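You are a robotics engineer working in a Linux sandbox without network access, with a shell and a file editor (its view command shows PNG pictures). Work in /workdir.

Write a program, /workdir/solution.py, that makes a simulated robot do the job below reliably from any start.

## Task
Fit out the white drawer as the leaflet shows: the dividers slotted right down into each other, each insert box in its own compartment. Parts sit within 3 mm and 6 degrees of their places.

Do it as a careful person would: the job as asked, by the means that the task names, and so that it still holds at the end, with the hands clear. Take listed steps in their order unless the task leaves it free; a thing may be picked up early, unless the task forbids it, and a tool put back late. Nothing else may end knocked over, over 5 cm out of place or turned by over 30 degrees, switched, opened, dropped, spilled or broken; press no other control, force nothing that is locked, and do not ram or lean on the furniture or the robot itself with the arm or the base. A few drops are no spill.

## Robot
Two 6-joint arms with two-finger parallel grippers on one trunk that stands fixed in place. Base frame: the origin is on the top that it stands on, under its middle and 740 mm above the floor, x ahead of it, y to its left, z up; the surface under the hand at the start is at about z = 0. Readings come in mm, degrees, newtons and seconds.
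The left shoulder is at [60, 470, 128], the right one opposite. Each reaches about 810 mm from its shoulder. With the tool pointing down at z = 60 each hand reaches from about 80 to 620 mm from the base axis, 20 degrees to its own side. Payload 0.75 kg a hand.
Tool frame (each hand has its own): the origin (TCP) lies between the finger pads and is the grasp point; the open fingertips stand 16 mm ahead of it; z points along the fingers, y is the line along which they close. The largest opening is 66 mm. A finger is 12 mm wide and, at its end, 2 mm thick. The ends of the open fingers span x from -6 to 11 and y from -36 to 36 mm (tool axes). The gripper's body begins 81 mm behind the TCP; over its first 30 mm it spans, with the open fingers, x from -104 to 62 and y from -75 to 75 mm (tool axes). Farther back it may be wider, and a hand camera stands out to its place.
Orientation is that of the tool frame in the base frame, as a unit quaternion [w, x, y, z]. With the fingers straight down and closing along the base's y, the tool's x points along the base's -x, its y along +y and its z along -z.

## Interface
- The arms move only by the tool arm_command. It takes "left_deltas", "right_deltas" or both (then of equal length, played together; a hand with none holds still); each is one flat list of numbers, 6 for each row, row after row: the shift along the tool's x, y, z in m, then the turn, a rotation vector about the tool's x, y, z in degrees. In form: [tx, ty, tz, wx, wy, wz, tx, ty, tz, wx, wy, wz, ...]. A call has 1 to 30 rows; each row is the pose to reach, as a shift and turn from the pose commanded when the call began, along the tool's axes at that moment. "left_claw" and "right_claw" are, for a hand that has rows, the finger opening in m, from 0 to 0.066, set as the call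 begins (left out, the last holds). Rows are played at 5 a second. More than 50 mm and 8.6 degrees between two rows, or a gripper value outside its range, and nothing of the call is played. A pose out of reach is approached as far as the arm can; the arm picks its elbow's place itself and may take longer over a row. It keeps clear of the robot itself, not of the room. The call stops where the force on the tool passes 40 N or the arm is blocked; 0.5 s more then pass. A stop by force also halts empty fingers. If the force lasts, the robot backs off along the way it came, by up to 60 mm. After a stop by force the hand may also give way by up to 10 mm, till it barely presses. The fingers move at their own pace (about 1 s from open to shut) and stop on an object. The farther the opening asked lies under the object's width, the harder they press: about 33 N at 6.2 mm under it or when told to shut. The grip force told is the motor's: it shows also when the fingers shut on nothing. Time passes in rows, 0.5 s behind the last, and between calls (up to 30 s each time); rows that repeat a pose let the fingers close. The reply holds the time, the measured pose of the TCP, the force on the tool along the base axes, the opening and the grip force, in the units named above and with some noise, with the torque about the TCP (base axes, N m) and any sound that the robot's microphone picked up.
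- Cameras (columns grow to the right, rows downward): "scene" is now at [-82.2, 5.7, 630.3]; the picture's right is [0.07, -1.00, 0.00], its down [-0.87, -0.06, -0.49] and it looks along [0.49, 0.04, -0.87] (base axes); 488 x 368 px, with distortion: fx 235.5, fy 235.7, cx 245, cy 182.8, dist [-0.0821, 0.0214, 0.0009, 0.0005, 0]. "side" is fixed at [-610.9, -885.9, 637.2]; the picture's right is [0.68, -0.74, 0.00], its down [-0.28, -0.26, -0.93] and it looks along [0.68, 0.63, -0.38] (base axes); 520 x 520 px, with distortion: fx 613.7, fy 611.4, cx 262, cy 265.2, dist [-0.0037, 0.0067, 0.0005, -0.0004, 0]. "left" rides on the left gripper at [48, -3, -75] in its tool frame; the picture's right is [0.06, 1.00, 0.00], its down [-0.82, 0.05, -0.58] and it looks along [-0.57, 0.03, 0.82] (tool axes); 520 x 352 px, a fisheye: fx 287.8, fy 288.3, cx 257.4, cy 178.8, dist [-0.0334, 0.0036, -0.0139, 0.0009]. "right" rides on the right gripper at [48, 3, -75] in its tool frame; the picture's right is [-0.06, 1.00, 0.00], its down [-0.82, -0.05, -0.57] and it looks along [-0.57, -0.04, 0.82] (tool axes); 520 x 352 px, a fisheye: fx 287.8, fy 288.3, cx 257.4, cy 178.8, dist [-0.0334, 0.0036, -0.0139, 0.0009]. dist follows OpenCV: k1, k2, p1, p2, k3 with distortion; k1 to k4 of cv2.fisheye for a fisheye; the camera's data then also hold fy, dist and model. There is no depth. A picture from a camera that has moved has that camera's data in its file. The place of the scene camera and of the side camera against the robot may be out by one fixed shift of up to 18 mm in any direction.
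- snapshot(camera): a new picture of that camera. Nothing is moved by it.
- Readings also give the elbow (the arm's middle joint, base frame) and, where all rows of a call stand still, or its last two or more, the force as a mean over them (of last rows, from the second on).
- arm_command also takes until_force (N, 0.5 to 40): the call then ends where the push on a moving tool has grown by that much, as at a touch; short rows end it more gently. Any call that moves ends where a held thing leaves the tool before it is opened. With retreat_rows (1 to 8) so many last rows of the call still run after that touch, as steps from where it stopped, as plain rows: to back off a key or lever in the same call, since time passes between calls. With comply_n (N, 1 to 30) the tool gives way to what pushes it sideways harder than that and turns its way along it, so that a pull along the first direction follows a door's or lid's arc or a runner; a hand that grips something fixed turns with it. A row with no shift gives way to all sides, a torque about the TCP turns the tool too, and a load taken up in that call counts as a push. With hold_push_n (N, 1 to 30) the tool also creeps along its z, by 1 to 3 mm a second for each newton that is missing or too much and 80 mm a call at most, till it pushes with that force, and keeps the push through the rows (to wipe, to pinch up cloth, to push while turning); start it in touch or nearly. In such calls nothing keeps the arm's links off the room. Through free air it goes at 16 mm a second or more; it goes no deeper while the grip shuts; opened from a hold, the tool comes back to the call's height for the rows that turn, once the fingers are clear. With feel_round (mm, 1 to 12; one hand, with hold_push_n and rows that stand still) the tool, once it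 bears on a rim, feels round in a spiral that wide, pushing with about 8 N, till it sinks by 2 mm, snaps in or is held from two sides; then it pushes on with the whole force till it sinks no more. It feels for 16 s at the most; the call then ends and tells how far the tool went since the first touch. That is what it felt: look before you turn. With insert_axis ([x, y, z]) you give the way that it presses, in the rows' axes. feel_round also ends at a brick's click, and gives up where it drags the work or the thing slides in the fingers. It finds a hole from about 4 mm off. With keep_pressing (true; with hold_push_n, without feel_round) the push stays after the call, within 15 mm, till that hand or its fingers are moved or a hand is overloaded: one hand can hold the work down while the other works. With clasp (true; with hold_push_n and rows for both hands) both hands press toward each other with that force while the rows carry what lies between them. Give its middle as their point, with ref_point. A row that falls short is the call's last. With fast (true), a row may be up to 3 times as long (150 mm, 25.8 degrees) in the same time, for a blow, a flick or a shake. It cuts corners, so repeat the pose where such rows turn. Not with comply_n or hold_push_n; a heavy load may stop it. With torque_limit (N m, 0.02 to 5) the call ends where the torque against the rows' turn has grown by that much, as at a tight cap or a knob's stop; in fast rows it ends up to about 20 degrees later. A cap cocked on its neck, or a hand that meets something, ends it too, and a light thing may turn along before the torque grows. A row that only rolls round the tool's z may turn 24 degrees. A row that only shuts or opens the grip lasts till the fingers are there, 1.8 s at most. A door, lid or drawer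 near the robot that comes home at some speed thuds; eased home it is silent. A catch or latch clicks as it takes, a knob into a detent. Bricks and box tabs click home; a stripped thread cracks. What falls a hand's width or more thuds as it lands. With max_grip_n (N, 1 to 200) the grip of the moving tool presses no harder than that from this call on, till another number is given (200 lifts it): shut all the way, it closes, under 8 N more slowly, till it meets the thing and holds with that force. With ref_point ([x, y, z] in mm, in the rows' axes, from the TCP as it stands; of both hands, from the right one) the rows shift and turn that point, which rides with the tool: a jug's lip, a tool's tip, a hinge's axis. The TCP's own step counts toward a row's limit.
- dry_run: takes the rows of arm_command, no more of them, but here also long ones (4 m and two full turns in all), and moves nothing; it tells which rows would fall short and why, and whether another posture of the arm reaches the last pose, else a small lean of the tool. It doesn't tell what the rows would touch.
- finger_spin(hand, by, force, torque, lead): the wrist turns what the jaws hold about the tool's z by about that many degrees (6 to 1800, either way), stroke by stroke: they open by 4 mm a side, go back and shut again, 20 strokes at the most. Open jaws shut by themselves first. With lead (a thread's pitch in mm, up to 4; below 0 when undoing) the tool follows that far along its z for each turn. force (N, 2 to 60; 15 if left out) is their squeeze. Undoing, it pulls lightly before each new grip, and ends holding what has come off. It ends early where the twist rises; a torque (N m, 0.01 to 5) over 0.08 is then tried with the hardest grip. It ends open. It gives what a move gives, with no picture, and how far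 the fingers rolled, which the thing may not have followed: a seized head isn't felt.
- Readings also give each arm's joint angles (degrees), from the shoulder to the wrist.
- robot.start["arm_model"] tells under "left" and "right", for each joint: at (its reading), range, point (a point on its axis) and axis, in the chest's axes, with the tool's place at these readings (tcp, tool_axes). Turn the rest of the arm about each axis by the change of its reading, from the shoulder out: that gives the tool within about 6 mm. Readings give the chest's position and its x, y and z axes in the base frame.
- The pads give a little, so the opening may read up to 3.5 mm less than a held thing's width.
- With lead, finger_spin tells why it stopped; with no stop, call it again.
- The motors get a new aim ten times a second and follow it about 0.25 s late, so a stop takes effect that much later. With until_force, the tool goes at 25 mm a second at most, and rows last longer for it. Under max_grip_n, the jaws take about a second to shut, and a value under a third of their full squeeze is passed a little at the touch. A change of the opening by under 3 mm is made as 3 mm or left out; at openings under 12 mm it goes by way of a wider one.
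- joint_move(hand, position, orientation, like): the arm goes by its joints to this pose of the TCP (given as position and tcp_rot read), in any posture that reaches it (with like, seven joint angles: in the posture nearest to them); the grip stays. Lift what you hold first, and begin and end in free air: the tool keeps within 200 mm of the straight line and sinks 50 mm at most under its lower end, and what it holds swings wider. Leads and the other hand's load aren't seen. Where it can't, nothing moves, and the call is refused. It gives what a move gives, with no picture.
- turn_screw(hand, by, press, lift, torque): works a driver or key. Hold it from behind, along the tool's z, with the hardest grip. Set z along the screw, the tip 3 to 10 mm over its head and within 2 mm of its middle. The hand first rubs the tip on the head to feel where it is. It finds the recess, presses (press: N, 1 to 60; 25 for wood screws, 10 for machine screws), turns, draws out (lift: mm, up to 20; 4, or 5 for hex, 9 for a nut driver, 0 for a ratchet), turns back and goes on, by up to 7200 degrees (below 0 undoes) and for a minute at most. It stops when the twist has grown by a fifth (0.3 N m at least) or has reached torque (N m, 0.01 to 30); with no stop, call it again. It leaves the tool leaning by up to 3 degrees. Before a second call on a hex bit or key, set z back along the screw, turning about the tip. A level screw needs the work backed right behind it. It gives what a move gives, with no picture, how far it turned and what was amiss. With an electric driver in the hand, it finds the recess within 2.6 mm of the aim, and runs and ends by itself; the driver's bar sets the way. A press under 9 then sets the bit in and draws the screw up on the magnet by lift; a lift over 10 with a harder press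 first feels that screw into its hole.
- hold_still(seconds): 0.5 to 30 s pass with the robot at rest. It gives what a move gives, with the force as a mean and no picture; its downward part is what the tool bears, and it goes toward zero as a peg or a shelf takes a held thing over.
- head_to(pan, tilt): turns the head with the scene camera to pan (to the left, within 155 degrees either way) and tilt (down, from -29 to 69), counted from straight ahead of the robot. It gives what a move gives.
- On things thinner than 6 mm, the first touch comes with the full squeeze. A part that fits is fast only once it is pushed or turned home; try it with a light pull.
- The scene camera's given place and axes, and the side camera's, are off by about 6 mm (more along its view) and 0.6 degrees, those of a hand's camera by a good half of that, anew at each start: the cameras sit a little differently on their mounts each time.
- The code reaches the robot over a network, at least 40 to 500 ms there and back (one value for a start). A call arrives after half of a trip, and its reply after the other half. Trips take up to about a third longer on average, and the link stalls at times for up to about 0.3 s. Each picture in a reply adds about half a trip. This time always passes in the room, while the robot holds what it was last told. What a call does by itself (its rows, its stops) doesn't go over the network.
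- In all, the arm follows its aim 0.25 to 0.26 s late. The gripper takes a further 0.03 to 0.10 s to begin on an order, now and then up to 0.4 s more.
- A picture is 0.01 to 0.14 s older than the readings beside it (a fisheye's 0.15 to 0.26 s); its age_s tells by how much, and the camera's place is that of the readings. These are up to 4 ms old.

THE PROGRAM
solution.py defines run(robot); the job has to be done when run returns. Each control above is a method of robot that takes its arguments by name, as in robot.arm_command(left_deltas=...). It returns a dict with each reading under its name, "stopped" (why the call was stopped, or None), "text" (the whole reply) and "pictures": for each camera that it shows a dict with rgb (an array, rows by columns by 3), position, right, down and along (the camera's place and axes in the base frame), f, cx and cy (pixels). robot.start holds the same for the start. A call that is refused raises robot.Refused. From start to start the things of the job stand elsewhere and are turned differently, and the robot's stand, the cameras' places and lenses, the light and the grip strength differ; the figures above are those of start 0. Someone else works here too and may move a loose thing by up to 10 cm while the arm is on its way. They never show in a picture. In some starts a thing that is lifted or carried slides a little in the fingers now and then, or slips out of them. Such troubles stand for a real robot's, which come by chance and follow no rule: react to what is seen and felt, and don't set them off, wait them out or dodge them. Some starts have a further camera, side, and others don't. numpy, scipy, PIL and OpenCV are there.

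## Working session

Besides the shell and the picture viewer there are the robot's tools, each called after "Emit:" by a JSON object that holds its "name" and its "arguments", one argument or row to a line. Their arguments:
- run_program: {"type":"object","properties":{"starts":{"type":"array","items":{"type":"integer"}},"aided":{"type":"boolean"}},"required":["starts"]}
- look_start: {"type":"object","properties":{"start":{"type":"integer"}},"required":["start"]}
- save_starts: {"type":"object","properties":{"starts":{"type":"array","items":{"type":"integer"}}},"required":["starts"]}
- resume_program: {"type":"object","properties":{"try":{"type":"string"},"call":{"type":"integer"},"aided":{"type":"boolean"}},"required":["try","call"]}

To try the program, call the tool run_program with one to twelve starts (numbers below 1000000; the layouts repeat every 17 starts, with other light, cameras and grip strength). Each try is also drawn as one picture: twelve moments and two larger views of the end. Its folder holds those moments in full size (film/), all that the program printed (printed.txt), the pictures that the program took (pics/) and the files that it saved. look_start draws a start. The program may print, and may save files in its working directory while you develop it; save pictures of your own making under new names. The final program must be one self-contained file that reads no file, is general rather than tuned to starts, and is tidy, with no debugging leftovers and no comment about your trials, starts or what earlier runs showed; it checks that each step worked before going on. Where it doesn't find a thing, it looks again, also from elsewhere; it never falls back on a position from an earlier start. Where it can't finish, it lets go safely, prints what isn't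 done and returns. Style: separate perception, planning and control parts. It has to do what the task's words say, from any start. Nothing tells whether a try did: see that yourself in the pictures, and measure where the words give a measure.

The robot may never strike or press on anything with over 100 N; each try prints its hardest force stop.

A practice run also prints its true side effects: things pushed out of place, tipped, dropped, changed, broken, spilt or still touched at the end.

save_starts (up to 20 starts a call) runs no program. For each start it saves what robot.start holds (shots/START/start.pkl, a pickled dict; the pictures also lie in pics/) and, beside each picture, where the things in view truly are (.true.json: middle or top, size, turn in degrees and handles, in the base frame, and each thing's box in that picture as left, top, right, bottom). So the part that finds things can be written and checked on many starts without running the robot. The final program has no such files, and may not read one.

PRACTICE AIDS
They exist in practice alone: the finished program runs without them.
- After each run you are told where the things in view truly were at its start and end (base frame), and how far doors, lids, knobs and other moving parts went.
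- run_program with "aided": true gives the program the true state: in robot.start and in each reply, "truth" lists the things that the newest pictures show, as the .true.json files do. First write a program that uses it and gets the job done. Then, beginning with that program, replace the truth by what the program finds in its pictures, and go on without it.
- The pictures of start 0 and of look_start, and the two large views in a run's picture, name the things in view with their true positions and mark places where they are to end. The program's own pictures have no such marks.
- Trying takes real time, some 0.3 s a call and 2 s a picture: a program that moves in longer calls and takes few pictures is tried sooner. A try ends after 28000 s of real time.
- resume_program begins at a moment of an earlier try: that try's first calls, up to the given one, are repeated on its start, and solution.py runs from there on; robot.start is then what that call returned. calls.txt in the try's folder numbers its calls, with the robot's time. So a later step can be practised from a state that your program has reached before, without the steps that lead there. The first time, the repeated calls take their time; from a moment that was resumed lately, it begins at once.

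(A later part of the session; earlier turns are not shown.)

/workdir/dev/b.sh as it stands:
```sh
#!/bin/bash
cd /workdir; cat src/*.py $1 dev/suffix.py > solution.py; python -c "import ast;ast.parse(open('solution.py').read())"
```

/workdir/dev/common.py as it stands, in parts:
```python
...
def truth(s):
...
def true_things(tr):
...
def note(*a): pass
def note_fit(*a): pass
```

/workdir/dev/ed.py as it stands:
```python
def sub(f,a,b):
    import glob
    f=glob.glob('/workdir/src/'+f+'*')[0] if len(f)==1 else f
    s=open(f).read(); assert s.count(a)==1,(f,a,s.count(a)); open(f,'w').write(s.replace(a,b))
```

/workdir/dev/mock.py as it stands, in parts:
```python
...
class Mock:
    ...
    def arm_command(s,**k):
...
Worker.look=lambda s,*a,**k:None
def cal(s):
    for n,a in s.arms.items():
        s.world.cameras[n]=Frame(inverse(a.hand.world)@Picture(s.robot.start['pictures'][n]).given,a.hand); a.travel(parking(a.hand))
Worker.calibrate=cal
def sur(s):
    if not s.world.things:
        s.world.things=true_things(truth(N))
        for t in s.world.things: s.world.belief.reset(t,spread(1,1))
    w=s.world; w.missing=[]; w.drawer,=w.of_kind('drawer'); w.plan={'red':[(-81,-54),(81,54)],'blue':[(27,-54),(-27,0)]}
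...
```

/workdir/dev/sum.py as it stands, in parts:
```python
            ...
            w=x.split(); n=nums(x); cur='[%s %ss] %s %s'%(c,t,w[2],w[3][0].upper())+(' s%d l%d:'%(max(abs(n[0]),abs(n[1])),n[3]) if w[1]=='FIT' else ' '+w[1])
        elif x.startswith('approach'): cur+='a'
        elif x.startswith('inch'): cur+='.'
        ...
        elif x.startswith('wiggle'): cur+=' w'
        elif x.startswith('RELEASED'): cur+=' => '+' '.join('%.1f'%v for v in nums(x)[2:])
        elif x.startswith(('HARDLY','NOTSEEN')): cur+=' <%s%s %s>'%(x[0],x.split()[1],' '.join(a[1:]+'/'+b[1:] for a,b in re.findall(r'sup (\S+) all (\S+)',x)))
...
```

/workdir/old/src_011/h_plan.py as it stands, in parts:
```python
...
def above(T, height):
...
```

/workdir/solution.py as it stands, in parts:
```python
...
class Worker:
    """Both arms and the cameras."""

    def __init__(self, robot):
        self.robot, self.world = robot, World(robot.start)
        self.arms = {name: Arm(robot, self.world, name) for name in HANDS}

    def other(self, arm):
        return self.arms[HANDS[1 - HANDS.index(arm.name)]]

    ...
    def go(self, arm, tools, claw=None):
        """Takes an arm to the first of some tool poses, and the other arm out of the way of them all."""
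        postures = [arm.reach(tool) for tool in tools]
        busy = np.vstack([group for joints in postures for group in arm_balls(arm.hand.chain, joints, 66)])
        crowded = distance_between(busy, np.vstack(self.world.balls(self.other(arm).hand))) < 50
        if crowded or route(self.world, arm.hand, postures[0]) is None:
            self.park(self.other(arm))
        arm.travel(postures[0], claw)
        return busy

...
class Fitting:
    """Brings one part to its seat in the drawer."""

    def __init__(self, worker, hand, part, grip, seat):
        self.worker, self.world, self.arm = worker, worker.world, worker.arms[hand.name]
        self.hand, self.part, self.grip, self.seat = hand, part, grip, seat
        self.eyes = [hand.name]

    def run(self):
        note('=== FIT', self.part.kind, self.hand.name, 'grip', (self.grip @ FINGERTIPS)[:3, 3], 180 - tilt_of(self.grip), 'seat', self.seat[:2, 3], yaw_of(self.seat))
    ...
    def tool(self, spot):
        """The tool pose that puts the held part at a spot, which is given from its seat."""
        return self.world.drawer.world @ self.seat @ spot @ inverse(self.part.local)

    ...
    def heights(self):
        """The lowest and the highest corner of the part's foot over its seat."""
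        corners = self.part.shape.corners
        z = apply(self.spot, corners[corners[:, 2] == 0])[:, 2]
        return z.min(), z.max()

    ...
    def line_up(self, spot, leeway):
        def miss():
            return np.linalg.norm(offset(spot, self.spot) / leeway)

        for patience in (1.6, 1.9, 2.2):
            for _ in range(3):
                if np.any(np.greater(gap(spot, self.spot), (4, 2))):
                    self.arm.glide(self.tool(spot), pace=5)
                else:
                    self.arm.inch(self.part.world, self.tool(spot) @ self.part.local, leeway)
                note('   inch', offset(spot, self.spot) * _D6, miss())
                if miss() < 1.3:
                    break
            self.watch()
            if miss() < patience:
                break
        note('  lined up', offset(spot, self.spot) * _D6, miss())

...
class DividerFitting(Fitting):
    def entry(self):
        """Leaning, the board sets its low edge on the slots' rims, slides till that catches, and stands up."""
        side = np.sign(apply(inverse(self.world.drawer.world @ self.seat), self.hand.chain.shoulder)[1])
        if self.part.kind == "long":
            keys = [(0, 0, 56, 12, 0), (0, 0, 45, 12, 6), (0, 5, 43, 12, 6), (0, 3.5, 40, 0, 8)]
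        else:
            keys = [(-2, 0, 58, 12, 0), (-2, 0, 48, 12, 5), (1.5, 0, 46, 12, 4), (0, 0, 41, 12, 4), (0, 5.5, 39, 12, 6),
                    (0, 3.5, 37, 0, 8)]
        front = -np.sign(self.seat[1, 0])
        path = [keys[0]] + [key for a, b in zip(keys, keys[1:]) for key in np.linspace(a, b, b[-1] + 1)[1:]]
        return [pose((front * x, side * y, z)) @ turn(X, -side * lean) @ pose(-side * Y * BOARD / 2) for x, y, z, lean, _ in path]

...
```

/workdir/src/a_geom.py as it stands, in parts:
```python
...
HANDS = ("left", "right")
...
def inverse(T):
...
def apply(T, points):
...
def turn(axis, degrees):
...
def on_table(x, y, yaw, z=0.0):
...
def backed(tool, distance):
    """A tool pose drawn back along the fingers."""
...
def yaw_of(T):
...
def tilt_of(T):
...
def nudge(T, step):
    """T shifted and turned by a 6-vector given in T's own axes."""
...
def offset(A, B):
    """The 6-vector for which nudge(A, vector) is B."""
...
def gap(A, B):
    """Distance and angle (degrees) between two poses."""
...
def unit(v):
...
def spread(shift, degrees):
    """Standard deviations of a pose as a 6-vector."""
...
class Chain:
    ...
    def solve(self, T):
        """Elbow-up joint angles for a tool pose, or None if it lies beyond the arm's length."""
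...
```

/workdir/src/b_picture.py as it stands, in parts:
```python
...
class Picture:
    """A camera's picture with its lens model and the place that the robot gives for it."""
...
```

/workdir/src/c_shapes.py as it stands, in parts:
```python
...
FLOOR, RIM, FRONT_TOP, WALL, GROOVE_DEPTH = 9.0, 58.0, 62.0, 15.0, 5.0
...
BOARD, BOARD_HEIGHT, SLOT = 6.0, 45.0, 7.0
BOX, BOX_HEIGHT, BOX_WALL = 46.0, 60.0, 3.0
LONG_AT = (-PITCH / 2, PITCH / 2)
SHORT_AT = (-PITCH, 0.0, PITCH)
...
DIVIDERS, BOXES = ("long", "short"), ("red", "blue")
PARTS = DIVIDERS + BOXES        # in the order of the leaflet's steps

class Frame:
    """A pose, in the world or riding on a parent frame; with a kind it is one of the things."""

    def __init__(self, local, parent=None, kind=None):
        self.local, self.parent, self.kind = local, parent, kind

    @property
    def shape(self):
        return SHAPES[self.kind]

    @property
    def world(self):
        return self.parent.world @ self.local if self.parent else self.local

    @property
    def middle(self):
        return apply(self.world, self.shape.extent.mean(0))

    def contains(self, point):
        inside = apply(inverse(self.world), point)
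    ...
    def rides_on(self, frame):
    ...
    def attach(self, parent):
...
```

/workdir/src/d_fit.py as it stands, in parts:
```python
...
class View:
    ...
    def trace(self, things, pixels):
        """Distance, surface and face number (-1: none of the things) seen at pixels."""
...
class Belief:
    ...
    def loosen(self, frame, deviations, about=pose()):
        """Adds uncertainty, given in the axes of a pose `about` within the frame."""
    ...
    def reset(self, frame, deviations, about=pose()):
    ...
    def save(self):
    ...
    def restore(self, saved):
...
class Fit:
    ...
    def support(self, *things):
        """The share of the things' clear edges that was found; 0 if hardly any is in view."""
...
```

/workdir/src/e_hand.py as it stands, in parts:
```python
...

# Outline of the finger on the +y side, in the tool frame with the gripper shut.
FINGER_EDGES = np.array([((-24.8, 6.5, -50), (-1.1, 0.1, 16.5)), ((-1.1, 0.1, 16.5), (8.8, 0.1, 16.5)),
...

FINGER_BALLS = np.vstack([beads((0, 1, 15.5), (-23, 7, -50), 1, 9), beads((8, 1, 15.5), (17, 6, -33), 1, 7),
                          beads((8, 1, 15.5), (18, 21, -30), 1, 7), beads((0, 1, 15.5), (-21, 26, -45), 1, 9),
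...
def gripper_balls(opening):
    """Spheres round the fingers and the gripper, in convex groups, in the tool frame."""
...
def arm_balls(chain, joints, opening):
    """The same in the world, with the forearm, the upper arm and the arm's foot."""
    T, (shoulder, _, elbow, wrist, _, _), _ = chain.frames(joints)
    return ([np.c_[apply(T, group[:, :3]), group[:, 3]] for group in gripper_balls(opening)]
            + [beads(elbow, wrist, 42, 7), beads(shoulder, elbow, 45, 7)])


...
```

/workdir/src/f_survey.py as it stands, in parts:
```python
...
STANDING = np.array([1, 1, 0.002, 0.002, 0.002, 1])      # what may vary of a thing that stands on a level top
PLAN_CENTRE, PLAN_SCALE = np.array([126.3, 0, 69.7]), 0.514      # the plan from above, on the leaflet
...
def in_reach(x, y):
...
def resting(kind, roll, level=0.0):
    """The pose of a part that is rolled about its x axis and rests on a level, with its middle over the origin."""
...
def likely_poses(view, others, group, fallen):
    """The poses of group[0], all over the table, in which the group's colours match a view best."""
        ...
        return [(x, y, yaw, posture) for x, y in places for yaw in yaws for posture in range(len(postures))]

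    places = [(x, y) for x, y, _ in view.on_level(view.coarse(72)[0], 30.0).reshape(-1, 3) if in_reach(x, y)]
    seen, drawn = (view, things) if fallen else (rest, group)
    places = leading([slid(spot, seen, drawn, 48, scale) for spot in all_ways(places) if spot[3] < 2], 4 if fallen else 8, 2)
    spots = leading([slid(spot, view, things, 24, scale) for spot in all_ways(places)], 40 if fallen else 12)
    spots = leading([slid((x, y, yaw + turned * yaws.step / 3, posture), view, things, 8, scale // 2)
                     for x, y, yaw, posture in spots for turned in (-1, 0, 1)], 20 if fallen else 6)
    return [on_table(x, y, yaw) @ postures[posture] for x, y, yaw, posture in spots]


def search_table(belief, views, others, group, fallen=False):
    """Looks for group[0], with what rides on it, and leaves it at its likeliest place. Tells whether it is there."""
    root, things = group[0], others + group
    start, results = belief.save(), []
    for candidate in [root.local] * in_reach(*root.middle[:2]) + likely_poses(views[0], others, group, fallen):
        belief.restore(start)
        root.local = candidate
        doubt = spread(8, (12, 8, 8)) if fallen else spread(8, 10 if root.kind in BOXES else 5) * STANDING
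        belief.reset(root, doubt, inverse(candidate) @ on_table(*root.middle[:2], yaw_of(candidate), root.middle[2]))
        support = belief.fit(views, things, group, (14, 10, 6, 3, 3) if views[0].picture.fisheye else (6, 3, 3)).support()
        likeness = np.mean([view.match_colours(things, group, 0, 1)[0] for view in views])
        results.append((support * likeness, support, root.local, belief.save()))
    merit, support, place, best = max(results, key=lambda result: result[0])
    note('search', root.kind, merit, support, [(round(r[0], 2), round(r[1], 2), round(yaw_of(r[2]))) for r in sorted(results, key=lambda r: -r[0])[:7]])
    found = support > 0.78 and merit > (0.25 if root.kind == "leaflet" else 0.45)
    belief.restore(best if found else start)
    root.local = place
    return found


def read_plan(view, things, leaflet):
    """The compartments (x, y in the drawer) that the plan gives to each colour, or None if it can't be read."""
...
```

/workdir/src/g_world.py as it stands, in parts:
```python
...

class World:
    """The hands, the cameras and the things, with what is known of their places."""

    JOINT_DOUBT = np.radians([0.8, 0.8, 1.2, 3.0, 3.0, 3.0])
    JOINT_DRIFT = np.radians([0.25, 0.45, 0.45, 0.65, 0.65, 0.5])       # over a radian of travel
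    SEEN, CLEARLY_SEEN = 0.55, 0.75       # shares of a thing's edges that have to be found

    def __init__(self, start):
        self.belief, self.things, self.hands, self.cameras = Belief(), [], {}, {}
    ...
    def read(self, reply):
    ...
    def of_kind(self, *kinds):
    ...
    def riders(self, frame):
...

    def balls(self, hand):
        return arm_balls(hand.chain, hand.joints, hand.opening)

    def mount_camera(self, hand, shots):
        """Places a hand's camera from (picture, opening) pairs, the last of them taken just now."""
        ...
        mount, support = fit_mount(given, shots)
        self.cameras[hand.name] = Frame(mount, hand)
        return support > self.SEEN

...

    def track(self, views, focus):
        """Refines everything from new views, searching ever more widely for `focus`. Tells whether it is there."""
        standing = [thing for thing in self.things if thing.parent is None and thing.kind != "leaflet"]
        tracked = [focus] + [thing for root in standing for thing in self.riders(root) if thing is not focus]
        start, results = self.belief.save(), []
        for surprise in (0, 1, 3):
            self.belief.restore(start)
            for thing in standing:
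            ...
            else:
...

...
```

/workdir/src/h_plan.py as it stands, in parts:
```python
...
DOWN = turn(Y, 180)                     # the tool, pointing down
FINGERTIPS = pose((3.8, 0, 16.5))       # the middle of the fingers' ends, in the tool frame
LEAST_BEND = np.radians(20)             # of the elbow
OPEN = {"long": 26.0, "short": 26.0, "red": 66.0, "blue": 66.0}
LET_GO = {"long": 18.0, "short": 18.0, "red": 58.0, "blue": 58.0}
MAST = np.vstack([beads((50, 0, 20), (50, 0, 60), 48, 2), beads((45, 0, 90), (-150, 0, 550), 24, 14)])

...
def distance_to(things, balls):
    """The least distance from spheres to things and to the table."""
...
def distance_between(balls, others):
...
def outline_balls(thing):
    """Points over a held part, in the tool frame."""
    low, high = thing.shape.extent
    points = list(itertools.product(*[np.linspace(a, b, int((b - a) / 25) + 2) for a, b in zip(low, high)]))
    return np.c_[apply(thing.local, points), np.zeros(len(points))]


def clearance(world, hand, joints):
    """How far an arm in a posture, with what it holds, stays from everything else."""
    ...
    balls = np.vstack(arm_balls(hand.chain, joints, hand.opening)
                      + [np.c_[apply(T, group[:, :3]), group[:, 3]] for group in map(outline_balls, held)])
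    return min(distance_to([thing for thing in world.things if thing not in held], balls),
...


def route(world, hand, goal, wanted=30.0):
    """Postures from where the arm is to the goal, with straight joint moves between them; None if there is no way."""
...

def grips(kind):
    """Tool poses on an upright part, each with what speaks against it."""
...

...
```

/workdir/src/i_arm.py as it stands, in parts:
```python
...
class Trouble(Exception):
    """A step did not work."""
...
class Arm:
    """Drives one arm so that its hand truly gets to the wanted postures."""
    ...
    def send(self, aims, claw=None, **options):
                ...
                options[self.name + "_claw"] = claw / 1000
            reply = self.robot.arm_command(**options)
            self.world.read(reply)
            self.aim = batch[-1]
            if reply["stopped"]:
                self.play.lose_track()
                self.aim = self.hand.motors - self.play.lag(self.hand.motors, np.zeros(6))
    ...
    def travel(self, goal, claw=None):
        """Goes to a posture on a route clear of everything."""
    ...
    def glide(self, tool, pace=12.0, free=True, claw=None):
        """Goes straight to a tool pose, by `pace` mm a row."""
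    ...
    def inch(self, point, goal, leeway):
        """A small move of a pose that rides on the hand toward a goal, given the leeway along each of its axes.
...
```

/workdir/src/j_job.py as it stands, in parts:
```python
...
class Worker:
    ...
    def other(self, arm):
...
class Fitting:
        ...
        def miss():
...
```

```bash
cd /workdir && python - <<'EOF'
exec(open('dev/ed.py').read())
sub('f',''', [(round(r[0], 2), round(r[1], 2), round(yaw_of(r[2]))) for r in sorted(results, key=lambda r: -r[0])[:7]])''',')')
sub('f','''    return [on_table(x, y, yaw) @ postures[posture] for x, y, yaw, posture in spots]''','''    return [on_table(x, y, yaw + half_turn) @ postures[posture]
            for half_turn, count in ((0, None), (180, 2)) for x, y, yaw, posture in spots[:count]]''')
sub('h','''FINGERTIPS = pose((3.8, 0, 16.5))       # the middle of the fingers' ends, in the tool frame
''','')
sub('e','''# Outline of the finger''','''FINGERTIPS = pose((3.8, 0, 16.5))       # the middle of the fingers' ends, in the tool frame
# Outline of the finger''')
s=open('src/g_world.py').read()
s=s[:s.index('    def track(')]+'''    def shake(self, thing, shift, degrees):
        """Allows for a thing having shifted and turned in the ways that its footing, or the grip, leaves open."""
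        if isinstance(thing.parent, Hand):
            self.belief.loosen(thing, spread(shift, degrees) * IN_GRIP, inverse(thing.local) @ backed(FINGERTIPS, 5))
        else:
            stands = thing.parent is None and (thing.kind not in PARTS or tilt_of(thing.local) < 0.3)
            self.belief.loosen(thing, spread(shift, degrees) * (STANDING if stands else 1))

    def track(self, views, focus):
        """Refines everything from new views, searching ever more widely for `focus`. Tells whether it is there."""
        standing = [thing for thing in self.things if thing.parent is None and thing.kind != "leaflet"]
        tracked = [focus] + [thing for root in standing for thing in self.riders(root) if thing is not focus]
        for thing in standing:
            self.shake(thing, 0.15, 0.08)
        start, results = self.belief.save(), []
        for surprise in (0, 1, 3):
            self.belief.restore(start)
            for thing in filter(focus.rides_on, self.things):
                loose = thing.kind in PARTS and thing.parent not in self.things
                self.shake(thing, *np.multiply(surprise, (4, 4) if loose else (1.5, 0.8)))
            for hand in self.hands.values():
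                self.belief.loosen(hand, self.JOINT_DRIFT * surprise / 2)
            blur = max(self.blur(view, focus) for view in views)
            if blur > 7 or surprise > 1:
                fit = self.belief.fit(views, self.things, tracked, (14, 10, 4, 3), slide=44 + 8 * surprise)
            else:
                fit = self.belief.fit(views, self.things, tracked, (14, 7, 3, 3) if blur > 2 else (7, 3, 3))
            note_fit(fit, focus, blur)
            if fit.support(focus) > self.SEEN + 0.04 * surprise:
                results.append((fit.support(focus) + fit.support() - 0.03 * surprise, self.belief.save()))
            if min(fit.support(focus), fit.support()) > self.CLEARLY_SEEN:
                break
        self.belief.restore(max(results, key=lambda result: result[0])[1] if results else start)
        return bool(results)

    def lose(self, thing):
        lost = self.riders(thing)
        self.missing += lost
        self.things = [other for other in self.things if other not in lost]
        thing.attach(None)

    def take_stock(self, view):
        """Counts as missing whatever stood on the table and is no longer where it was."""
        loose = [thing for thing in self.things if thing.parent is None]
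        for thing in loose:
            self.shake(thing, 1.0, 0.4)
        if loose:
            fit = self.belief.fit([view], self.things, self.things, (5, 3, 3))
            note('stock', *['%s %.2f' % (thing.kind, fit.support(thing)) for thing in self.things])
            for thing in loose:
                if fit.support(*self.riders(thing)) < self.SEEN:
                    self.lose(thing)

    def search(self, views, thing, fallen=False):
        """Looks for a missing thing, with what rides on it, and counts it as found if it is there."""
        group = [other for other in self.missing if other.rides_on(thing)]
        if search_table(self.belief, views, self.things, group, fallen):
            self.things += group
            self.missing = [other for other in self.missing if other not in group]
            note('! found' if fallen else 'found', thing.kind, thing.middle, yaw_of(thing.world), tilt_of(thing.world))

    def read_leaflet(self, view):
        if self.plan is None and self.leaflet in self.things and self.track([view], self.leaflet):
            self.plan = read_plan(view, self.things, self.leaflet)
'''
open('src/g_world.py','w').write(s)
sub('g','SEEN, CLEARLY_SEEN = 0.55, 0.75 ','SEEN, CLEARLY_SEEN = 0.55, 0.82 ')
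sub('g','''class World:''','''IN_GRIP = np.array([1, 0.06, 1, 0.03, 1, 0.02])      # what may vary of a part between the fingers, in the tool's axes


class World:''')

s=open('src/h_plan.py').read()
s=s[:s.index('def grips(')]+'''def grips(kind, rolls=(0,)):
    """Tool poses on a part, from above as it stands or lies rolled over, each with what speaks against it."""
    for roll in rolls:
        lies = roll % 180 != 0
        if kind in BOXES:
            spots, leans, height = [0.0], range(-30, 31, 10), BOX - 20 if lies else BOX_HEIGHT - 13
            ways = [twin @ inverse(resting(kind, roll)) @ turn(Z, yaw)
                    for twin in twins(kind, pose()) for yaw in ((90, 270) if lies else [0])]
        else:
            spots = (-81.0, -27.0, 27.0, 81.0) if kind == "long" else (-52.0, 0.0, 52.0)
            leans, height = (range(-20, 21, 10), 0.0) if lies else (range(-40, 41, 5), 23.0)
            ways = [inverse(resting(kind, roll)) @ turn(Z, yaw) for yaw in (0, 180)]
        for way, spot, lean in itertools.product(ways, spots, leans):
            grip = way @ pose((spot, 0, height)) @ DOWN @ turn(Y, lean) @ inverse(FINGERTIPS)
            yield grip, (spot / 45) ** 2 + spot / 200 + (lean / 15) ** 2 + (roll != 0)


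def thickness(part, grip):
    """The part's size between the fingers."""
    return np.ptp(part.shape.extent, axis=0)[np.abs(grip[:3, 1]).argmax()]


def opening_for(part, grip, room):
    return min(thickness(part, grip) + room, WIDEST)


def strain(hand, tool, away, opening, things):
    """What speaks against working at a tool pose and leaving it for the pose `away`; infinite if it can't be done."""
    low, high = posture(hand, tool, 5), posture(hand, away, 5)
    if low is None or high is None:
        return np.inf
    balls = np.vstack(arm_balls(hand.chain, low, opening))
    room = min(distance_to(things, balls), distance_between(balls, MAST))
    stretch = np.degrees(min(low[2], high[2]) - hand.chain.crook)
    return np.inf if room < 1.5 else 3 / room + (25 / stretch) ** 2 + (low[5] / 3) ** 2


def twins(kind, place):
    """The poses in which a part looks the same."""
    return [place @ turn(Z, yaw) for yaw in range(0, 360, 90 if kind in BOXES else 180)]


def easiest_first(options):
    return sorted((option for option in options if option[0] < np.inf), key=lambda option: option[0])


def holds(world, part, rolls=(0,)):
    """(cost, hand, grip) for each way to get hold of a part."""
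    if isinstance(part.parent, Hand):
        return [(0.0, part.parent, inverse(part.local))]
    others, options = [thing for thing in world.things if thing is not part], []
    for hand, (grip, cost) in itertools.product(world.hands.values(), grips(part.kind, rolls)):
        tool = backed(part.world @ grip, 5)
        if tool[2, 2] < -0.5:
            options.append((cost + strain(hand, tool, above(tool, 20), opening_for(part, grip, TAKE_ROOM), others), hand, grip))
    return easiest_first(options)


def placings(world, hand, part, grip, seat):
    """(cost, the part's pose in the drawer) for each way to put a held part in a seat."""
    others, options = [thing for thing in world.things if thing is not part], []
    for twin in twins(part.kind, seat):
        tool = above(world.drawer.world @ twin @ grip, 8 if part.kind in BOXES else 0)
        options.append((strain(hand, tool, above(tool, 60), opening_for(part, grip, LET_GO_ROOM), others), twin))
    return easiest_first(options)


def plan_transfer(world, parts, seats):
    """The easiest (hand, part, grip, seat) of the best way to share the parts out among the seats, or None."""
    best = {}
    for i, part in enumerate(parts):
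        for (take, hand, grip), (j, seat) in itertools.product(holds(world, part), enumerate(seats)):
            record = best.get((i, j), [np.inf])[0]
            for put, twin in placings(world, hand, part, grip, seat)[:1] if take < record else ():
                if take + put < record:
                    best[i, j] = take + put, hand, part, grip, twin
    pairings = [[best[pair] for pair in enumerate(order) if pair in best]
                for order in itertools.permutations(range(max(len(parts), len(seats))))]
    transfers = min(pairings, key=lambda pairing: (-len(pairing), sum(transfer[0] for transfer in pairing)))
    return easiest_first(transfers)[0][1:] if transfers else None


def plan_meeting(world, part, giver, hold, taker, grip):
    """A pose in the air at which two hands can both hold a part, or None."""
    ours = moved_balls(hold, np.vstack(gripper_balls(opening_for(part, hold, TAKE_ROOM))))
    theirs = np.vstack(gripper_balls(opening_for(part, grip, TAKE_ROOM)))
    if min(distance_between(ours, moved_balls(backed(grip, away), theirs)) for away in (0, 30, 60)) < 8:
        return None
    down, across = unit(hold[:3, 2] + grip[:3, 2]), unit(hold[:3, 2] - grip[:3, 2]) * np.sign(taker.chain.shoulder[1])
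    level = pose(rotation=np.array([np.cross(down, across), across, -down])) @ pose(-part.shape.extent.mean(0))
    others, options = [thing for thing in world.things if thing is not part], []
    for x, y, yaw in itertools.product((240, 300, 360), (-50, 0, 50), (-30, 0, 30)):
        meeting = on_table(x, y, yaw, 170) @ level
        tools = [(giver, meeting @ hold), (taker, meeting @ grip)]
        cost = sum(strain(hand, tool, backed(tool, 85), WIDEST, others) for hand, tool in tools)
        if cost < np.inf and min(distance_to(others, moved_balls(meeting, outline_balls(part))), 30) == 30:
            options.append((cost + abs(yaw) / 100 + abs(y) / 500, meeting))
    return easiest_first(options)[0][1] if options else None


def plan_handover(world, parts, seats):
    """For a part that no hand can fit alone: (giver, hold, meeting) and (taker, part, grip, seat), or None."""
    options = []
    for part, taker in itertools.product(parts, world.hands.values()):
        gives = [option for option in holds(world, part, (0, 90, 180, 270)) if option[1] is not taker]
        for (grip, cost), seat in itertools.product(grips(part.kind), seats if gives else ()):
            for (put, twin), (take, giver, hold) in itertools.product(placings(world, taker, part, grip, seat)[:1], gives):
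                if -0.3 < hold[:3, 2] @ grip[:3, 2] < 0.8:
                    options.append((take + cost + put, part, giver, hold, taker, grip, twin))
    for _, part, giver, hold, taker, grip, twin in easiest_first(options):
        meeting = plan_meeting(world, part, giver, hold, taker, grip)
        if meeting is not None:
            return (giver, hold, meeting), (taker, part, grip, twin)
    return None


def plan_rest(world, hand, part):
    """A tool pose that sets a held part down on a free piece of the table, or None."""
    grip, others, options = inverse(part.local), [thing for thing in world.things if thing is not part], []
    stance = min((resting(part.kind, roll) @ twin for roll in (0, 90, 180) for twin in twins(part.kind, pose())),
                 key=lambda stance: (stance @ grip)[2, 2])
    for x, y, yaw in itertools.product(range(150, 500, 50), range(-400, 401, 50), range(0, 360, 45)):
        place = on_table(x, y, yaw) @ stance
        tool = above(place @ grip, 8)
        if posture(hand, tool) is not None and distance_to(others, moved_balls(above(place, 25), outline_balls(part))) > 24:
            options.append((strain(hand, tool, above(tool, 90), WIDEST, others), place @ grip))
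    return next((tool for _, tool in easiest_first(options)), None)


def plan_lookout(world, hand, target, along, busy):
    """A posture from which a hand's camera sees a point well, looking a little aslant of the direction `along`.

    The other arm takes up the spheres `busy`.
    """
    mount, options = world.cameras[hand.name].local, []
    for bearing, height, reach in itertools.product(range(0, 360, 15), (30, 42, 54), (220, 260, 300, 360)):
        camera = pose(target) @ turn(Z, bearing) @ turn(X, 90 + height) @ pose(-Z * reach) @ turn(X, -3)
        joints = posture(hand, camera @ inverse(mount), 8)
        if joints is not None:
            aslant = np.degrees(np.arccos(min(abs(unit(camera[:2, 2]) @ along[:2]), 1)))
            options.append((reach + 1.5 * abs(aslant - 28) + abs(height - 42), joints))
    for _, joints in easiest_first(options):
        balls = np.vstack(arm_balls(hand.chain, joints, WIDEST))
        if distance_between(balls, np.vstack([busy, MAST])) > 45 and distance_to(world.standing(), balls) > 35:
            return joints
    return None


def parking(hand):
    side = np.sign(hand.chain.shoulder[1])
    return hand.chain.solve(on_table(250, side * 400, -side * 20, 260) @ DOWN)


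def seats_for(world, kind):
    """Where the parts of a kind belong, in the drawer's frame."""
    if kind in BOXES:
        return [pose((x, y, FLOOR)) for x, y in world.plan[kind]]
    return [pose((0, y, FLOOR)) for y in LONG_AT] if kind == "long" else [on_table(x, 0, 90, FLOOR) for x in SHORT_AT]


def sits(world, part, seat):
    """Whether a part is right down in a seat; the walls round it then leave it less play than the task allows."""
    spot = inverse(world.drawer.world @ seat) @ part.world
    shift, angle = min((gap(twin, spot) for twin in twins(part.kind, pose())), key=lambda miss: miss[1])
    return not isinstance(part.parent, Hand) and spot[2, 3] < 2.4 and shift < 4.5 and angle < 5


def work_left(world):
    """(kind, loose parts, empty seats) for each step of the leaflet that is not done yet."""
    steps = []
    for kind in PARTS:
        parts, seats = world.of_kind(kind), seats_for(world, kind)
        loose = [part for part in parts if not any(sits(world, part, seat) for seat in seats)]
        empty = [seat for seat in seats if not any(sits(world, part, seat) for part in parts)]
        steps += [(kind, loose, empty)] * bool(empty)
    return steps
'''
open('src/h_plan.py','w').write(s)
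sub('h','''OPEN = {"long": 26.0, "short": 26.0, "red": 66.0, "blue": 66.0}
LET_GO = {"long": 18.0, "short": 18.0, "red": 58.0, "blue": 58.0}
''','''WIDEST, TAKE_ROOM, LET_GO_ROOM = 66.0, 20.0, 12.0       # the fingers' opening, and what they leave round a part
''')
sub('h','''    """Points over a held part, in the tool frame."""''','''    """Points over a part, in its own frame."""''')
sub('h','np.c_[apply(thing.local, points), np.zeros(len(points))]','np.c_[points, np.zeros(len(points))]')
sub('h','''[np.c_[apply(T, group[:, :3]), group[:, 3]] for group in map(outline_balls, held)])''','''[moved_balls(T @ part.local, outline_balls(part)) for part in held])''')
sub('h','min(distance_to(others, moved_balls(meeting, outline_balls(part))), 30) == 30','distance_to(others, moved_balls(meeting, outline_balls(part))) > 30')
sub('e','''([np.c_[apply(T, group[:, :3]), group[:, 3]] for group in gripper_balls(opening)]
            + [beads''','''([moved_balls(T, group) for group in gripper_balls(opening)]
            + [beads''')
sub('e','''FINGER_BALLS = ''','''def moved_balls(T, balls):
    return np.c_[apply(T, balls[:, :3]), balls[:, 3]]


FINGER_BALLS = ''')
sub('e',"with the forearm, the upper arm and the arm's foot","with the forearm and the upper arm")
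sub('g','''    def balls(self''','''    def standing(self):
        return [thing for thing in self.things if not isinstance(thing.parent, Hand)]

    def balls(self''')
sub('g','''        standing = [thing for thing in self.things if thing.parent is None and thing.kind != "leaflet"]
        tracked = [focus] + [thing for root in standing for thing in self.riders(root) if thing is not focus]
        for thing in standing:
            self.shake(thing, 0.15, 0.08)
''','''        tracked = [focus] + [thing for thing in self.standing() if thing not in (focus, self.leaflet)]
        for thing in tracked:
            if thing.parent is None:
                self.shake(thing, 0.15, 0.08)
''')
sub('i','''            reply = self.robot.arm_command(**options)
''','''            try:
                reply = self.robot.arm_command(**options)
            except self.robot.Refused as refusal:
                raise Trouble(f"a move was refused: {refusal}") from refusal
''')
EOF
cat > dev/p1.py <<'EOF'
exec(open('/workdir/dev/common.py').read())
def true_world(s):
    W=World(start(s)); W.things=true_things(truth(s)); W.drawer,=W.of_kind('drawer'); W.missing=[]; W.plan={'red':[(-81,-54),(81,54)],'blue':[(27,-54),(-27,0)]}; return W
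def gs(grip):
    g=grip@FINGERTIPS; return 's%d t%d'%(round(np.abs(g[:2,3]).max()),round(180-tilt_of(g)))
if __name__=='__main__':
  for s in range(17):
    W=true_world(s); L=[];t0=time.time()
    while work_left(W):
        kind,parts,seats=work_left(W)[0]
        if not parts: L.append(kind+' unseen');break
        b=plan_transfer(W,parts,seats)
        if b is None:
            b=plan_handover(W,parts,seats)
            if b is None: L.append('NONE');break
            L.append('HANDOVER '+gs(b[0][1])+str(b[0][2][:3,3])); b=b[1]
        hand,part,grip,seat=b
        part.parent=W.drawer;part.local=seat
        L.append('%s%s %s'%(kind[0],hand.name[0].upper(),gs(grip)))
    print(s,' | '.join(L),round(time.time()-t0,1))
EOF
python dev/p1.py
```

```text
0 lL s27 t0 | lL s27 t0 | sR s0 t0 | sR s0 t0 | sR s0 t15 | rR s0 t0 | rL s0 t0 | bL s0 t0 | bR s0 t0 3.0
1 lL s27 t10 | lL s27 t15 | sR s0 t0 | sR s0 t0 | sR s0 t0 | rR s0 t0 | rL s0 t0 | bR s0 t0 | bL s0 t20 2.9
2 lL s27 t0 | lL s27 t0 | sR s0 t0 | sR s0 t10 | sL s52 t20 | rL s0 t0 | rR s0 t0 | bL s0 t0 | bR s0 t0 3.1
3 lL s27 t0 | lL s27 t0 | sR s0 t0 | sR s0 t5 | sL s52 t20 | rL s0 t0 | rR s0 t0 | bL s0 t0 | bR s0 t0 3.2
4 lL s27 t0 | lL s27 t0 | sR s0 t5 | sL s52 t15 | sL s52 t20 | rL s0 t0 | rR s0 t10 | bL s0 t0 | bR s0 t20 3.3
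5 lL s27 t0 | lL s27 t0 | sR s0 t0 | sR s0 t0 | sR s52 t5 | rL s0 t0 | rR s0 t0 | bR s0 t0 | bL s0 t0 3.3
6 lL s27 t0 | lL s27 t0 | sR s0 t0 | sR s0 t0 | sR s0 t0 | rR s0 t0 | rL s0 t0 | bL s0 t0 | bR s0 t0 2.7
7 lL s27 t0 | lL s27 t0 | sR s0 t0 | sR s0 t0 | sR s0 t10 | rR s0 t0 | rL s0 t0 | bR s0 t0 | bL s0 t0 2.7
8 lL s27 t0 | lL s27 t0 | sR s0 t0 | sR s0 t0 | sR s0 t5 | rR s0 t0 | rL s0 t0 | bL s0 t0 | bR s0 t0 3.1
9 lL s27 t0 | lL s27 t0 | sR s0 t5 | sL s52 t20 | sL s52 t25 | rL s0 t0 | rR s0 t10 | bL s0 t0 | bR s0 t10 3.5
10 lL s27 t5 | lL s27 t5 | sR s0 t0 | sR s0 t0 | sR s0 t0 | rR s0 t0 | rL s0 t0 | bR s0 t0 | bL s0 t10 3.4
11 lL s27 t0 | lL s27 t0 | sR s0 t5 | sR s52 t15 | HANDOVER s52 t25[240.    -0.98 147.52] | sL s0 t20 | rL s0 t0 | rR s0 t10 | bL s0 t0 | bR s0 t10 4.3
12 lL s27 t0 | lL s27 t0 | sR s0 t0 | sR s0 t0 | sR s52 t5 | rL s0 t0 | rR s0 t0 | bR s0 t0 | bL s0 t0 3.1
13 lL s27 t0 | lL s27 t5 | sR s0 t0 | sR s0 t0 | sR s0 t0 | rL s0 t0 | rR s0 t0 | bR s0 t0 | bL s0 t10 2.9
14 lL s27 t0 | lL s27 t5 | sR s0 t0 | sR s0 t0 | sR s0 t0 | rR s0 t0 | rL s0 t0 | bR s0 t0 | bL s0 t0 3.3
15 lL s27 t0 | lL s27 t5 | sR s0 t0 | sR s0 t0 | sR s0 t5 | rR s0 t0 | rL s0 t0 | bR s0 t0 | bL s0 t20 2.7
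16 lL s27 t0 | lL s27 t0 | sR s0 t0 | sR s0 t0 | sR s0 t5 | rR s0 t0 | rL s0 t0 | bR s0 t0 | bL s0 t0 2.7
```

```bash
cd /workdir && cat > src/j_job.py <<'EOF'


# ======================================================================
# Control: the robot as a whole
# ======================================================================

class Worker:
    """Both arms and the cameras."""

    SECTORS = [(330, 0), (250, 280), (250, -280), (450, 300), (450, -300)]

    def __init__(self, robot):
        self.robot, self.world = robot, World(robot.start)
        self.arms = {name: Arm(robot, self.world, name) for name in HANDS}

    def other(self, arm):
        return self.arms[HANDS[1 - HANDS.index(arm.name)]]

    def picture(self, camera):
        return Picture(self.robot.snapshot(camera=camera)["pictures"][camera])

    def view(self, camera):
        return self.world.view(camera, self.picture(camera))

    def look(self, cameras, focus):
        if not self.world.track([self.view(camera) for camera in cameras], focus):
            if focus.kind in PARTS and focus in self.world.standing():
                self.world.lose(focus)
            raise Trouble(f"the {focus.title} is not seen where it should be")

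    def park(self, arm):
        if np.abs(arm.hand.joints - parking(arm.hand)).max() > 0.15:
            arm.travel(parking(arm.hand))

    def park_both(self):
        for arm in sorted(self.arms.values(), key=lambda arm: route(self.world, arm.hand, parking(arm.hand)) is None):
            self.park(arm)

    def go(self, arm, tools, claw=None):
        """Takes an arm to the first of some tool poses, and the other arm out of the way of them all."""
        postures = [arm.reach(tool) for tool in tools]
        busy = np.vstack([group for joints in postures for group in arm_balls(arm.hand.chain, joints, WIDEST)])
        crowded = distance_between(busy, np.vstack(self.world.balls(self.other(arm).hand))) < 50
        if crowded or route(self.world, arm.hand, postures[0]) is None:
            self.park(self.other(arm))
        arm.travel(postures[0], claw)
        return busy

    def calibrate(self, arm):
        """Finds how a hand's camera sits, from its fingers at two openings."""
        shots = []
        for opening in (WIDEST, 14):
            arm.grip(opening)
            shots.append((self.picture(arm.name), arm.hand.opening))
        mounted = self.world.mount_camera(arm.hand, shots)
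        arm.travel(parking(arm.hand), claw=WIDEST)
        if not mounted:
            raise Trouble(f"the {arm.name} camera does not show its fingers")

    def close_views(self, places):
        """Views from the hands' cameras of the given places, each from two sides, and then of the whole table."""
        world = self.world
        for (x, y), along in [*itertools.product(places, (X, Y)), *itertools.product(self.SECTORS, [X])]:
            arm = self.arms["left" if y > 0 else "right"]
            lookout = plan_lookout(world, arm.hand, (x, y, 30), along, np.vstack(world.balls(self.other(arm).hand)))
            if lookout is not None:
                arm.travel(lookout, claw=None if world.riders(arm.hand) else WIDEST)
                view = self.view(arm.name)
                landmarks = [thing for thing in world.things if thing.parent is None and thing is not world.leaflet]
                for landmark in sorted(landmarks, key=lambda thing: np.linalg.norm(thing.middle[:2] - (x, y)))[:2]:
                    if world.track([view], landmark):
                        break
                yield view
                self.park(arm)

    def survey(self):
        """Finds all things and the plan: in the overview where it can, else from close by."""
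        world = self.world
        self.park_both()
        overview, first_time = self.view("scene"), not world.things
        world.take_stock(overview)
        for thing in world.wanted():
            if first_time or thing.kind not in PARTS:
                world.search([overview], thing)
        for thing in world.wanted():
            last_seen = thing.middle[:2]
            hint = world.guess(overview, thing)
            for view in self.close_views([place for place in (hint, last_seen) if in_reach(*place)]):
                if world.search([view, overview], thing, fallen=thing.kind in PARTS):
                    break
        if world.leaflet in world.things and not world.read_leaflet(overview):
            any(map(world.read_leaflet, self.close_views([apply(world.leaflet.world, PLAN_CENTRE)[:2]])))
        if world.drawer in world.missing or world.plan is None:
            raise Trouble("the drawer or the leaflet's plan is not found")

    def recover(self):
        """After a trouble: finds out what the hands still hold, and draws them out of tight places."""
        world = self.world
        for arm in sorted(self.arms.values(), key=lambda arm: len(world.riders(arm.hand))):
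            hand = arm.hand
            world.belief.loosen(hand, world.JOINT_DRIFT)
            for part in world.riders(hand):
                if not Handling(self, hand, part, inverse(part.local)).pinch():
                    world.lose(part)
            if not world.riders(hand):
                arm.grip(min(hand.opening + LET_GO_ROOM, WIDEST), max_grip_n=200)
            for _ in range(3):
                if clearance(world, hand, hand.joints) < 20:
                    arm.glide((above if world.riders(hand) else backed)(hand.world, 30), pace=7, free=False)

    def put_down(self):
        """Sets whatever the hands hold down on the table."""
        for hand in self.world.hands.values():
            for part in self.world.riders(hand):
                Handling(self, hand, part, inverse(part.local)).put_down()


# ======================================================================
# Control: handling and fitting one part
# ======================================================================

class Handling:
    """One hand with one part."""

    def __init__(self, worker, hand, part, grip):
        self.worker, self.world, self.arm = worker, worker.world, worker.arms[hand.name]
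        self.hand, self.part, self.grip = hand, part, grip
        self.eyes = [hand.name]

    def watch(self, touched=False):
        """Sees how the part lies in the fingers."""
        self.world.shake(self.part, *((0.5, 3.0) if touched else (0.2, 0.4)))
        if touched:
            self.world.shake(self.world.drawer, 0.7, 0.3)
            self.world.belief.loosen(self.hand, self.world.JOINT_DRIFT * 0.3)
        self.worker.look(self.eyes, self.part)
        note('  at' if hasattr(self, 'seat') else '  held', *([np.array(self.heights()), offset(pose(), self.spot) * _D6] if hasattr(self, 'seat') else []), 'F', self.hand.force, 'grip', offset(self.grip @ FINGERTIPS, inverse(self.part.local) @ FINGERTIPS) * _D6)

    def pinch(self):
        """Shuts the fingers and tells whether the part is between them."""
        self.arm.grip(0, max_grip_n=16 if self.part.kind in BOXES else 200)
        note('  width', self.hand.opening)
        return abs(self.hand.opening + 1.5 - thickness(self.part, self.grip)) < 3

    def take(self):
        """Takes the part from where it stands, or from the other hand, into free air."""
        arm, hand, part, grip, source = self.arm, self.hand, self.part, self.grip, self.part.parent
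        if source is hand:
            return self.watch()
        opening, tools = opening_for(part, grip, TAKE_ROOM), [backed(part.world @ grip, away) for away in (85, 0)]
        if isinstance(source, Hand):
            arm.travel(arm.reach(tools[0]), opening)
        else:
            self.worker.go(arm, tools, opening)
        self.worker.look(self.eyes, part)
        for away in (34, 0):
            for _ in range(3):
                arm.glide(backed(part.world @ grip, away))
                self.worker.look(self.eyes, part)
                miss = offset(backed(part.world @ grip, away) @ FINGERTIPS, hand.world @ FINGERTIPS)
                note('  approach', away, miss * _D6)
                if np.all(np.abs(miss) < spread(np.add((2.5, 1.3, 2), away / 15), 2)):
                    break
        if not self.pinch():
            raise Trouble(f"the fingers missed the {part.title}")
        part.attach(hand)
        tips = grip @ FINGERTIPS
        tips = nudge(tips, offset(tips, inverse(part.local) @ FINGERTIPS) * IN_GRIP)
        part.local = FINGERTIPS @ inverse(tips)
        self.world.belief.reset(part, spread((1, 0.3, 1), (1.5, 2, 0.5)), tips)
        if isinstance(source, Hand):
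            giver = self.worker.other(arm)
            giver.grip(min(source.opening + TAKE_ROOM, WIDEST), max_grip_n=200)
            giver.glide(backed(source.world, 80), pace=8, free=False)
        else:
            arm.glide(above(hand.world, 30), pace=6, free=False)
            arm.glide(above(hand.world, 65))
        return self.watch()

    def withdraw(self):
        self.arm.glide(backed(self.hand.world, 35), pace=7, free=False)
        self.arm.glide(backed(self.hand.world, 40))

    def put_down(self):
        tool = plan_rest(self.world, self.hand, self.part)
        note('=== REST', self.part.kind, self.hand.name)
        if tool is None:
            raise Trouble(f"there is no room to put the {self.part.title} down")
        self.worker.go(self.arm, [above(tool, 90), tool])
        self.arm.glide(tool, pace=6, free=False)
        self.arm.grip(WIDEST, max_grip_n=200)
        self.world.lose(self.part)
        self.withdraw()


class Fitting(Handling):
    """Brings one part to its seat in the drawer."""

    def __init__(self, worker, hand, part, grip, seat):
        super().__init__(worker, hand, part, grip)
        self.seat = seat

    def run(self):
        note('=== FIT', self.part.kind, self.hand.name, 'grip', (self.grip @ FINGERTIPS)[:3, 3], 180 - tilt_of(self.grip), 'seat', self.seat[:2, 3], yaw_of(self.seat))
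        self.take()
        self.bring()
        for _ in range(4):
            self.enter()
            if self.sink():
                return self.release()
            self.move(above(pose(), 62), pace=6)
            self.watch(touched=True)
        raise Trouble(f"the {self.part.title} does not go in")

    def tool(self, spot):
        """The tool pose that puts the held part at a spot, which is given from its seat."""
        return self.world.drawer.world @ self.seat @ spot @ inverse(self.part.local)

    @property
    def spot(self):
        return inverse(self.world.drawer.world @ self.seat) @ self.part.world

    def heights(self):
        """The lowest and the highest corner of the part's foot over its seat."""
        corners = self.part.shape.corners
        z = apply(self.spot, corners[corners[:, 2] == 0])[:, 2]
        return z.min(), z.max()

    def move(self, spot, pace):
        self.arm.glide(self.tool(spot), pace, free=False)

    def bring(self):
        """Holds the part over its seat, with the other hand's camera looking on."""
        helper, drawer = self.worker.other(self.arm), self.world.drawer
        spots = [above(pose(), 80), pose(), *self.entry()[::4]]
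        busy = self.worker.go(self.arm, [self.tool(spot) for spot in spots])
        self.watch()
        self.worker.look(self.eyes, drawer)
        lookout = plan_lookout(self.world, helper.hand, apply(drawer.world @ self.seat, 50 * Z), drawer.world[:3, 0], busy)
        note('  lookout', lookout)
        if lookout is not None:
            helper.travel(lookout, claw=WIDEST)
            self.worker.look([helper.name], drawer)
        self.eyes = [self.hand.name, "scene" if lookout is None else helper.name]
        self.watch(touched=True)

    def line_up(self, spot, leeway):
        def miss():
            return np.linalg.norm(offset(spot, self.spot) / leeway)

        for patience in (1.6, 1.9, 2.2):
            for _ in range(3):
                if np.any(np.greater(gap(spot, self.spot), (4, 2))):
                    self.arm.glide(self.tool(spot), pace=5)
                else:
                    self.arm.inch(self.part.world, self.tool(spot) @ self.part.local, leeway)
                note('   inch', offset(spot, self.spot) * _D6, miss())
                if miss() < 1.3:
                    break
            self.watch()
            if miss() < patience:
                break
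        note('  lined up', offset(spot, self.spot) * _D6, miss())

    def enter(self):
        first, *rest = self.entry()
        self.line_up(first, self.leeway())
        self.arm.trace([self.tool(spot) for spot in rest], free=False)
        self.watch(touched=True)

    def release(self):
        """Lets go, draws back and sees where the part has come to rest."""
        part = self.part
        self.arm.grip(opening_for(part, self.grip, LET_GO_ROOM), max_grip_n=200)
        part.attach(self.world.drawer)
        part.local = self.seat @ on_table(*np.clip([*self.spot[:2, 3], yaw_of(self.spot)], -0.5, 0.5))
        self.world.belief.reset(part, spread(0.7, 0.7))
        self.withdraw()
        self.worker.look(self.eyes, part)
        note('  RELEASED', np.array(self.heights()), offset(pose(), self.spot) * _D6)


class BoxFitting(Fitting):
    def entry(self):
        return [above(pose(), height) for height in np.linspace(60, 40, 7)]

    def leeway(self):
        return spread((1.1, 1.1, 3), (2, 2, 1.5))

    def sink(self):
        for _ in range(6):
            before = self.heights()[1]
            self.move(above(pose(), before - 6 if before > 43 else max(before - 22, 0)), pace=4)
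            self.watch(touched=True)
            if self.heights()[1] < 4 or self.heights()[1] > before - 1:
                break
        return self.heights()[1] < 12


class DividerFitting(Fitting):
    def entry(self):
        """Leaning, the board sets its low edge on the slots' rims, slides till that catches, and stands up."""
        side = np.sign(apply(inverse(self.world.drawer.world @ self.seat), self.hand.chain.shoulder)[1])
        if self.part.kind == "long":
            keys = [(0, 0, 56, 12, 0), (0, 0, 45, 12, 6), (0, 5, 43, 12, 6), (0, 3.5, 40, 0, 8)]
        else:
            keys = [(-2, 0, 58, 12, 0), (-2, 0, 48, 12, 5), (1.5, 0, 46, 12, 4), (0, 0, 41, 12, 4), (0, 5.5, 39, 12, 6),
                    (0, 3.5, 37, 0, 8)]
        front = -np.sign(self.seat[1, 0])
        path = [keys[0]] + [key for a, b in zip(keys, keys[1:]) for key in np.linspace(a, b, b[-1] + 1)[1:]]
        return [pose((front * x, side * y, z)) @ turn(X, -side * lean) @ pose(-side * Y * BOARD / 2) for x, y, z, lean, _ in path]

    def leeway(self):
        return spread((0.7, 0.9, 2), (2, 1.2, 0.3 if self.part.kind == "long" else 0.8))

    def sink(self):
        gates, stalls = (49, 0) if self.part.kind == "long" else (53, 49, 45, 22.5, 0), 0
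        for _ in range(14):
            (low, high), level = self.heights(), self.spot[2, 3]
            if max(level, high - 1) < 1.5 + 0.7 * stalls:
                return True
            if stalls > 3 or high > 44 and high - low > 9:
                break
            gate = max(gate for gate in gates if gate < high + 1)
            if stalls:
                phases = np.linspace(0, 4 * np.pi, 21)[1:]
                size = 1 + 0.5 * stalls
                note('  wiggle', stalls)
                self.arm.trace([self.tool(pose((size * np.sin(a), 0.7 * size * np.sin(1.5 * a), level - 2 * stalls - a / 3))) for a in phases], free=False)
            else:
                self.move(above(pose(), max(level - 22, min(gate, level) - 5)), pace=3)
            self.watch(touched=True)
            stalls = stalls + 1 if self.heights()[1] > high - 1.5 or abs(self.heights()[1] - gate) < 1 else 0
        return False


# ======================================================================
# The job
# ======================================================================

def fit_next(worker, kind, parts, seats):
    """Fits one of the parts of a step; one that is in a hand goes first."""
    world = worker.world
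    held = [part for part in world.things if part not in world.standing()]
    if not set(held) <= set(parts):
        worker.put_down()
        raise Trouble("an earlier step has come undone")
    if not parts:
        raise Trouble(f"a {title_of(kind)} is not found")
    transfer = plan_transfer(world, held or parts, seats)
    if transfer is None:
        handover = plan_handover(world, held or parts, seats)
        if handover is None:
            worker.put_down()
            for part in set(parts) - set(held):
                world.lose(part)
            raise Trouble(f"there is no way to take a {title_of(kind)} to its place")
        (giver, hold, meeting), transfer = handover
        note('=== HANDOVER', kind, giver.name, (hold @ FINGERTIPS)[:3, 3], hold[:3, 2])
        giving = Handling(worker, giver, transfer[1], hold)
        giving.take()
        worker.go(giving.arm, [meeting @ inverse(giving.part.local)])
        giving.watch()
    (BoxFitting if kind in BOXES else DividerFitting)(worker, *transfer).run()


def work(worker):
    """Goes through the leaflet's steps, from wherever the job stands."""
    world = worker.world
    for arm in worker.arms.values():
        if arm.name not in world.cameras:
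            worker.calibrate(arm)
    worker.survey()
    for _ in range(len(world.of_kind(*PARTS)) + 2):
        if work_left(world):
            fit_next(worker, *work_left(world)[0])
    worker.survey()
    if work_left(world):
        raise Trouble("not every part sits right down")


def attempt(*steps):
    """Runs steps in turn and tells whether they all worked."""
    try:
        for step in steps:
            step()
    except Trouble as trouble:
        note('TROUBLE', trouble)
        print("Trouble:", trouble)
        return False
    return True


def run(robot):
    worker = Worker(robot)
    world = worker.world
    if attempt(lambda: work(worker)) or any(attempt(worker.recover, lambda: work(worker)) for _ in range(10)):
        print("The drawer is fitted out.")
        return
    any(attempt(worker.recover, worker.put_down, worker.park_both) for _ in range(3))
    if world.drawer in world.missing or world.plan is None:
        print("Not done: the drawer or the leaflet's plan was not found.")
    else:
        print("Not done:", ", ".join(f"{len(seats)} x {title_of(kind)}" for kind, _, seats in work_left(world)))
EOF
python - <<'EOF'
exec(open('dev/ed.py').read())
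sub('c','''class Frame:''','''def title_of(kind):
    return kind + " divider" * (kind in DIVIDERS) + " insert box" * (kind in BOXES)


class Frame:''')
sub('c','''    @property
    def shape(self):''','''    @property
    def title(self):
        return title_of(self.kind)

    @property
    def shape(self):''')
s=open('src/g_world.py').read()
s=s[:s.index('    def search(')]+'''    def wanted(self):
        """The missing things, but for those that ride on another."""
        return [thing for thing in self.missing if thing.parent is None]

    def guess(self, view, thing):
        """Where on the table a view suggests that a missing thing is."""
        group = [other for other in self.missing if other.rides_on(thing)]
        thing.local = likely_poses(view, self.things, group, thing.kind in PARTS)[0]
        return thing.middle[:2]

    def search(self, views, thing, fallen=False):
        """Looks for a missing thing, with what rides on it, and tells whether it is found."""
        group = [other for other in self.missing if other.rides_on(thing)]
        if search_table(self.belief, views, self.things, group, fallen):
            self.things += group
            self.missing = [other for other in self.missing if other not in group]
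            note('! found' if fallen else 'found', thing.kind, thing.middle, yaw_of(thing.world), tilt_of(thing.world))
        return thing in self.things

    def read_leaflet(self, view):
        if self.plan is None and self.track([view], self.leaflet):
            self.plan = read_plan(view, self.things, self.leaflet)
        return self.plan is not None
'''
open('src/g_world.py','w').write(s)
sub('g','''        self.cameras[hand.name] = Frame(mount, hand)
        return support > self.SEEN''','''        note('mount', support)
        if support > self.SEEN:
            self.cameras[hand.name] = Frame(mount, hand)
        return hand.name in self.cameras''')
sub('/workdir/dev/mock.py','''def cal(s):
    for n,a in s.arms.items():
        s.world''','''def cal(s,a):
        n=a.name
        s.world''')
sub('/workdir/dev/mock.py','''        s.world.things=true''','''        s.world.things=true''')
EOF
python dev/mock.py 0 2 9 11 16
```

```text
The drawer is fitted out.
0 t 485 calls 146 real 8 lookouts +++++++++
The drawer is fitted out.
2 t 492 calls 153 real 8 lookouts +++++++++
The drawer is fitted out.
9 t 504 calls 152 real 7 lookouts +++++++++
The drawer is fitted out.
11 t 496 calls 154 real 7 lookouts +++++++++
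The drawer is fitted out.
16 t 504 calls 156 real 6 lookouts +++++++++
```

```bash
cd /workdir && dev/b.sh
```

```text
(no output)
```

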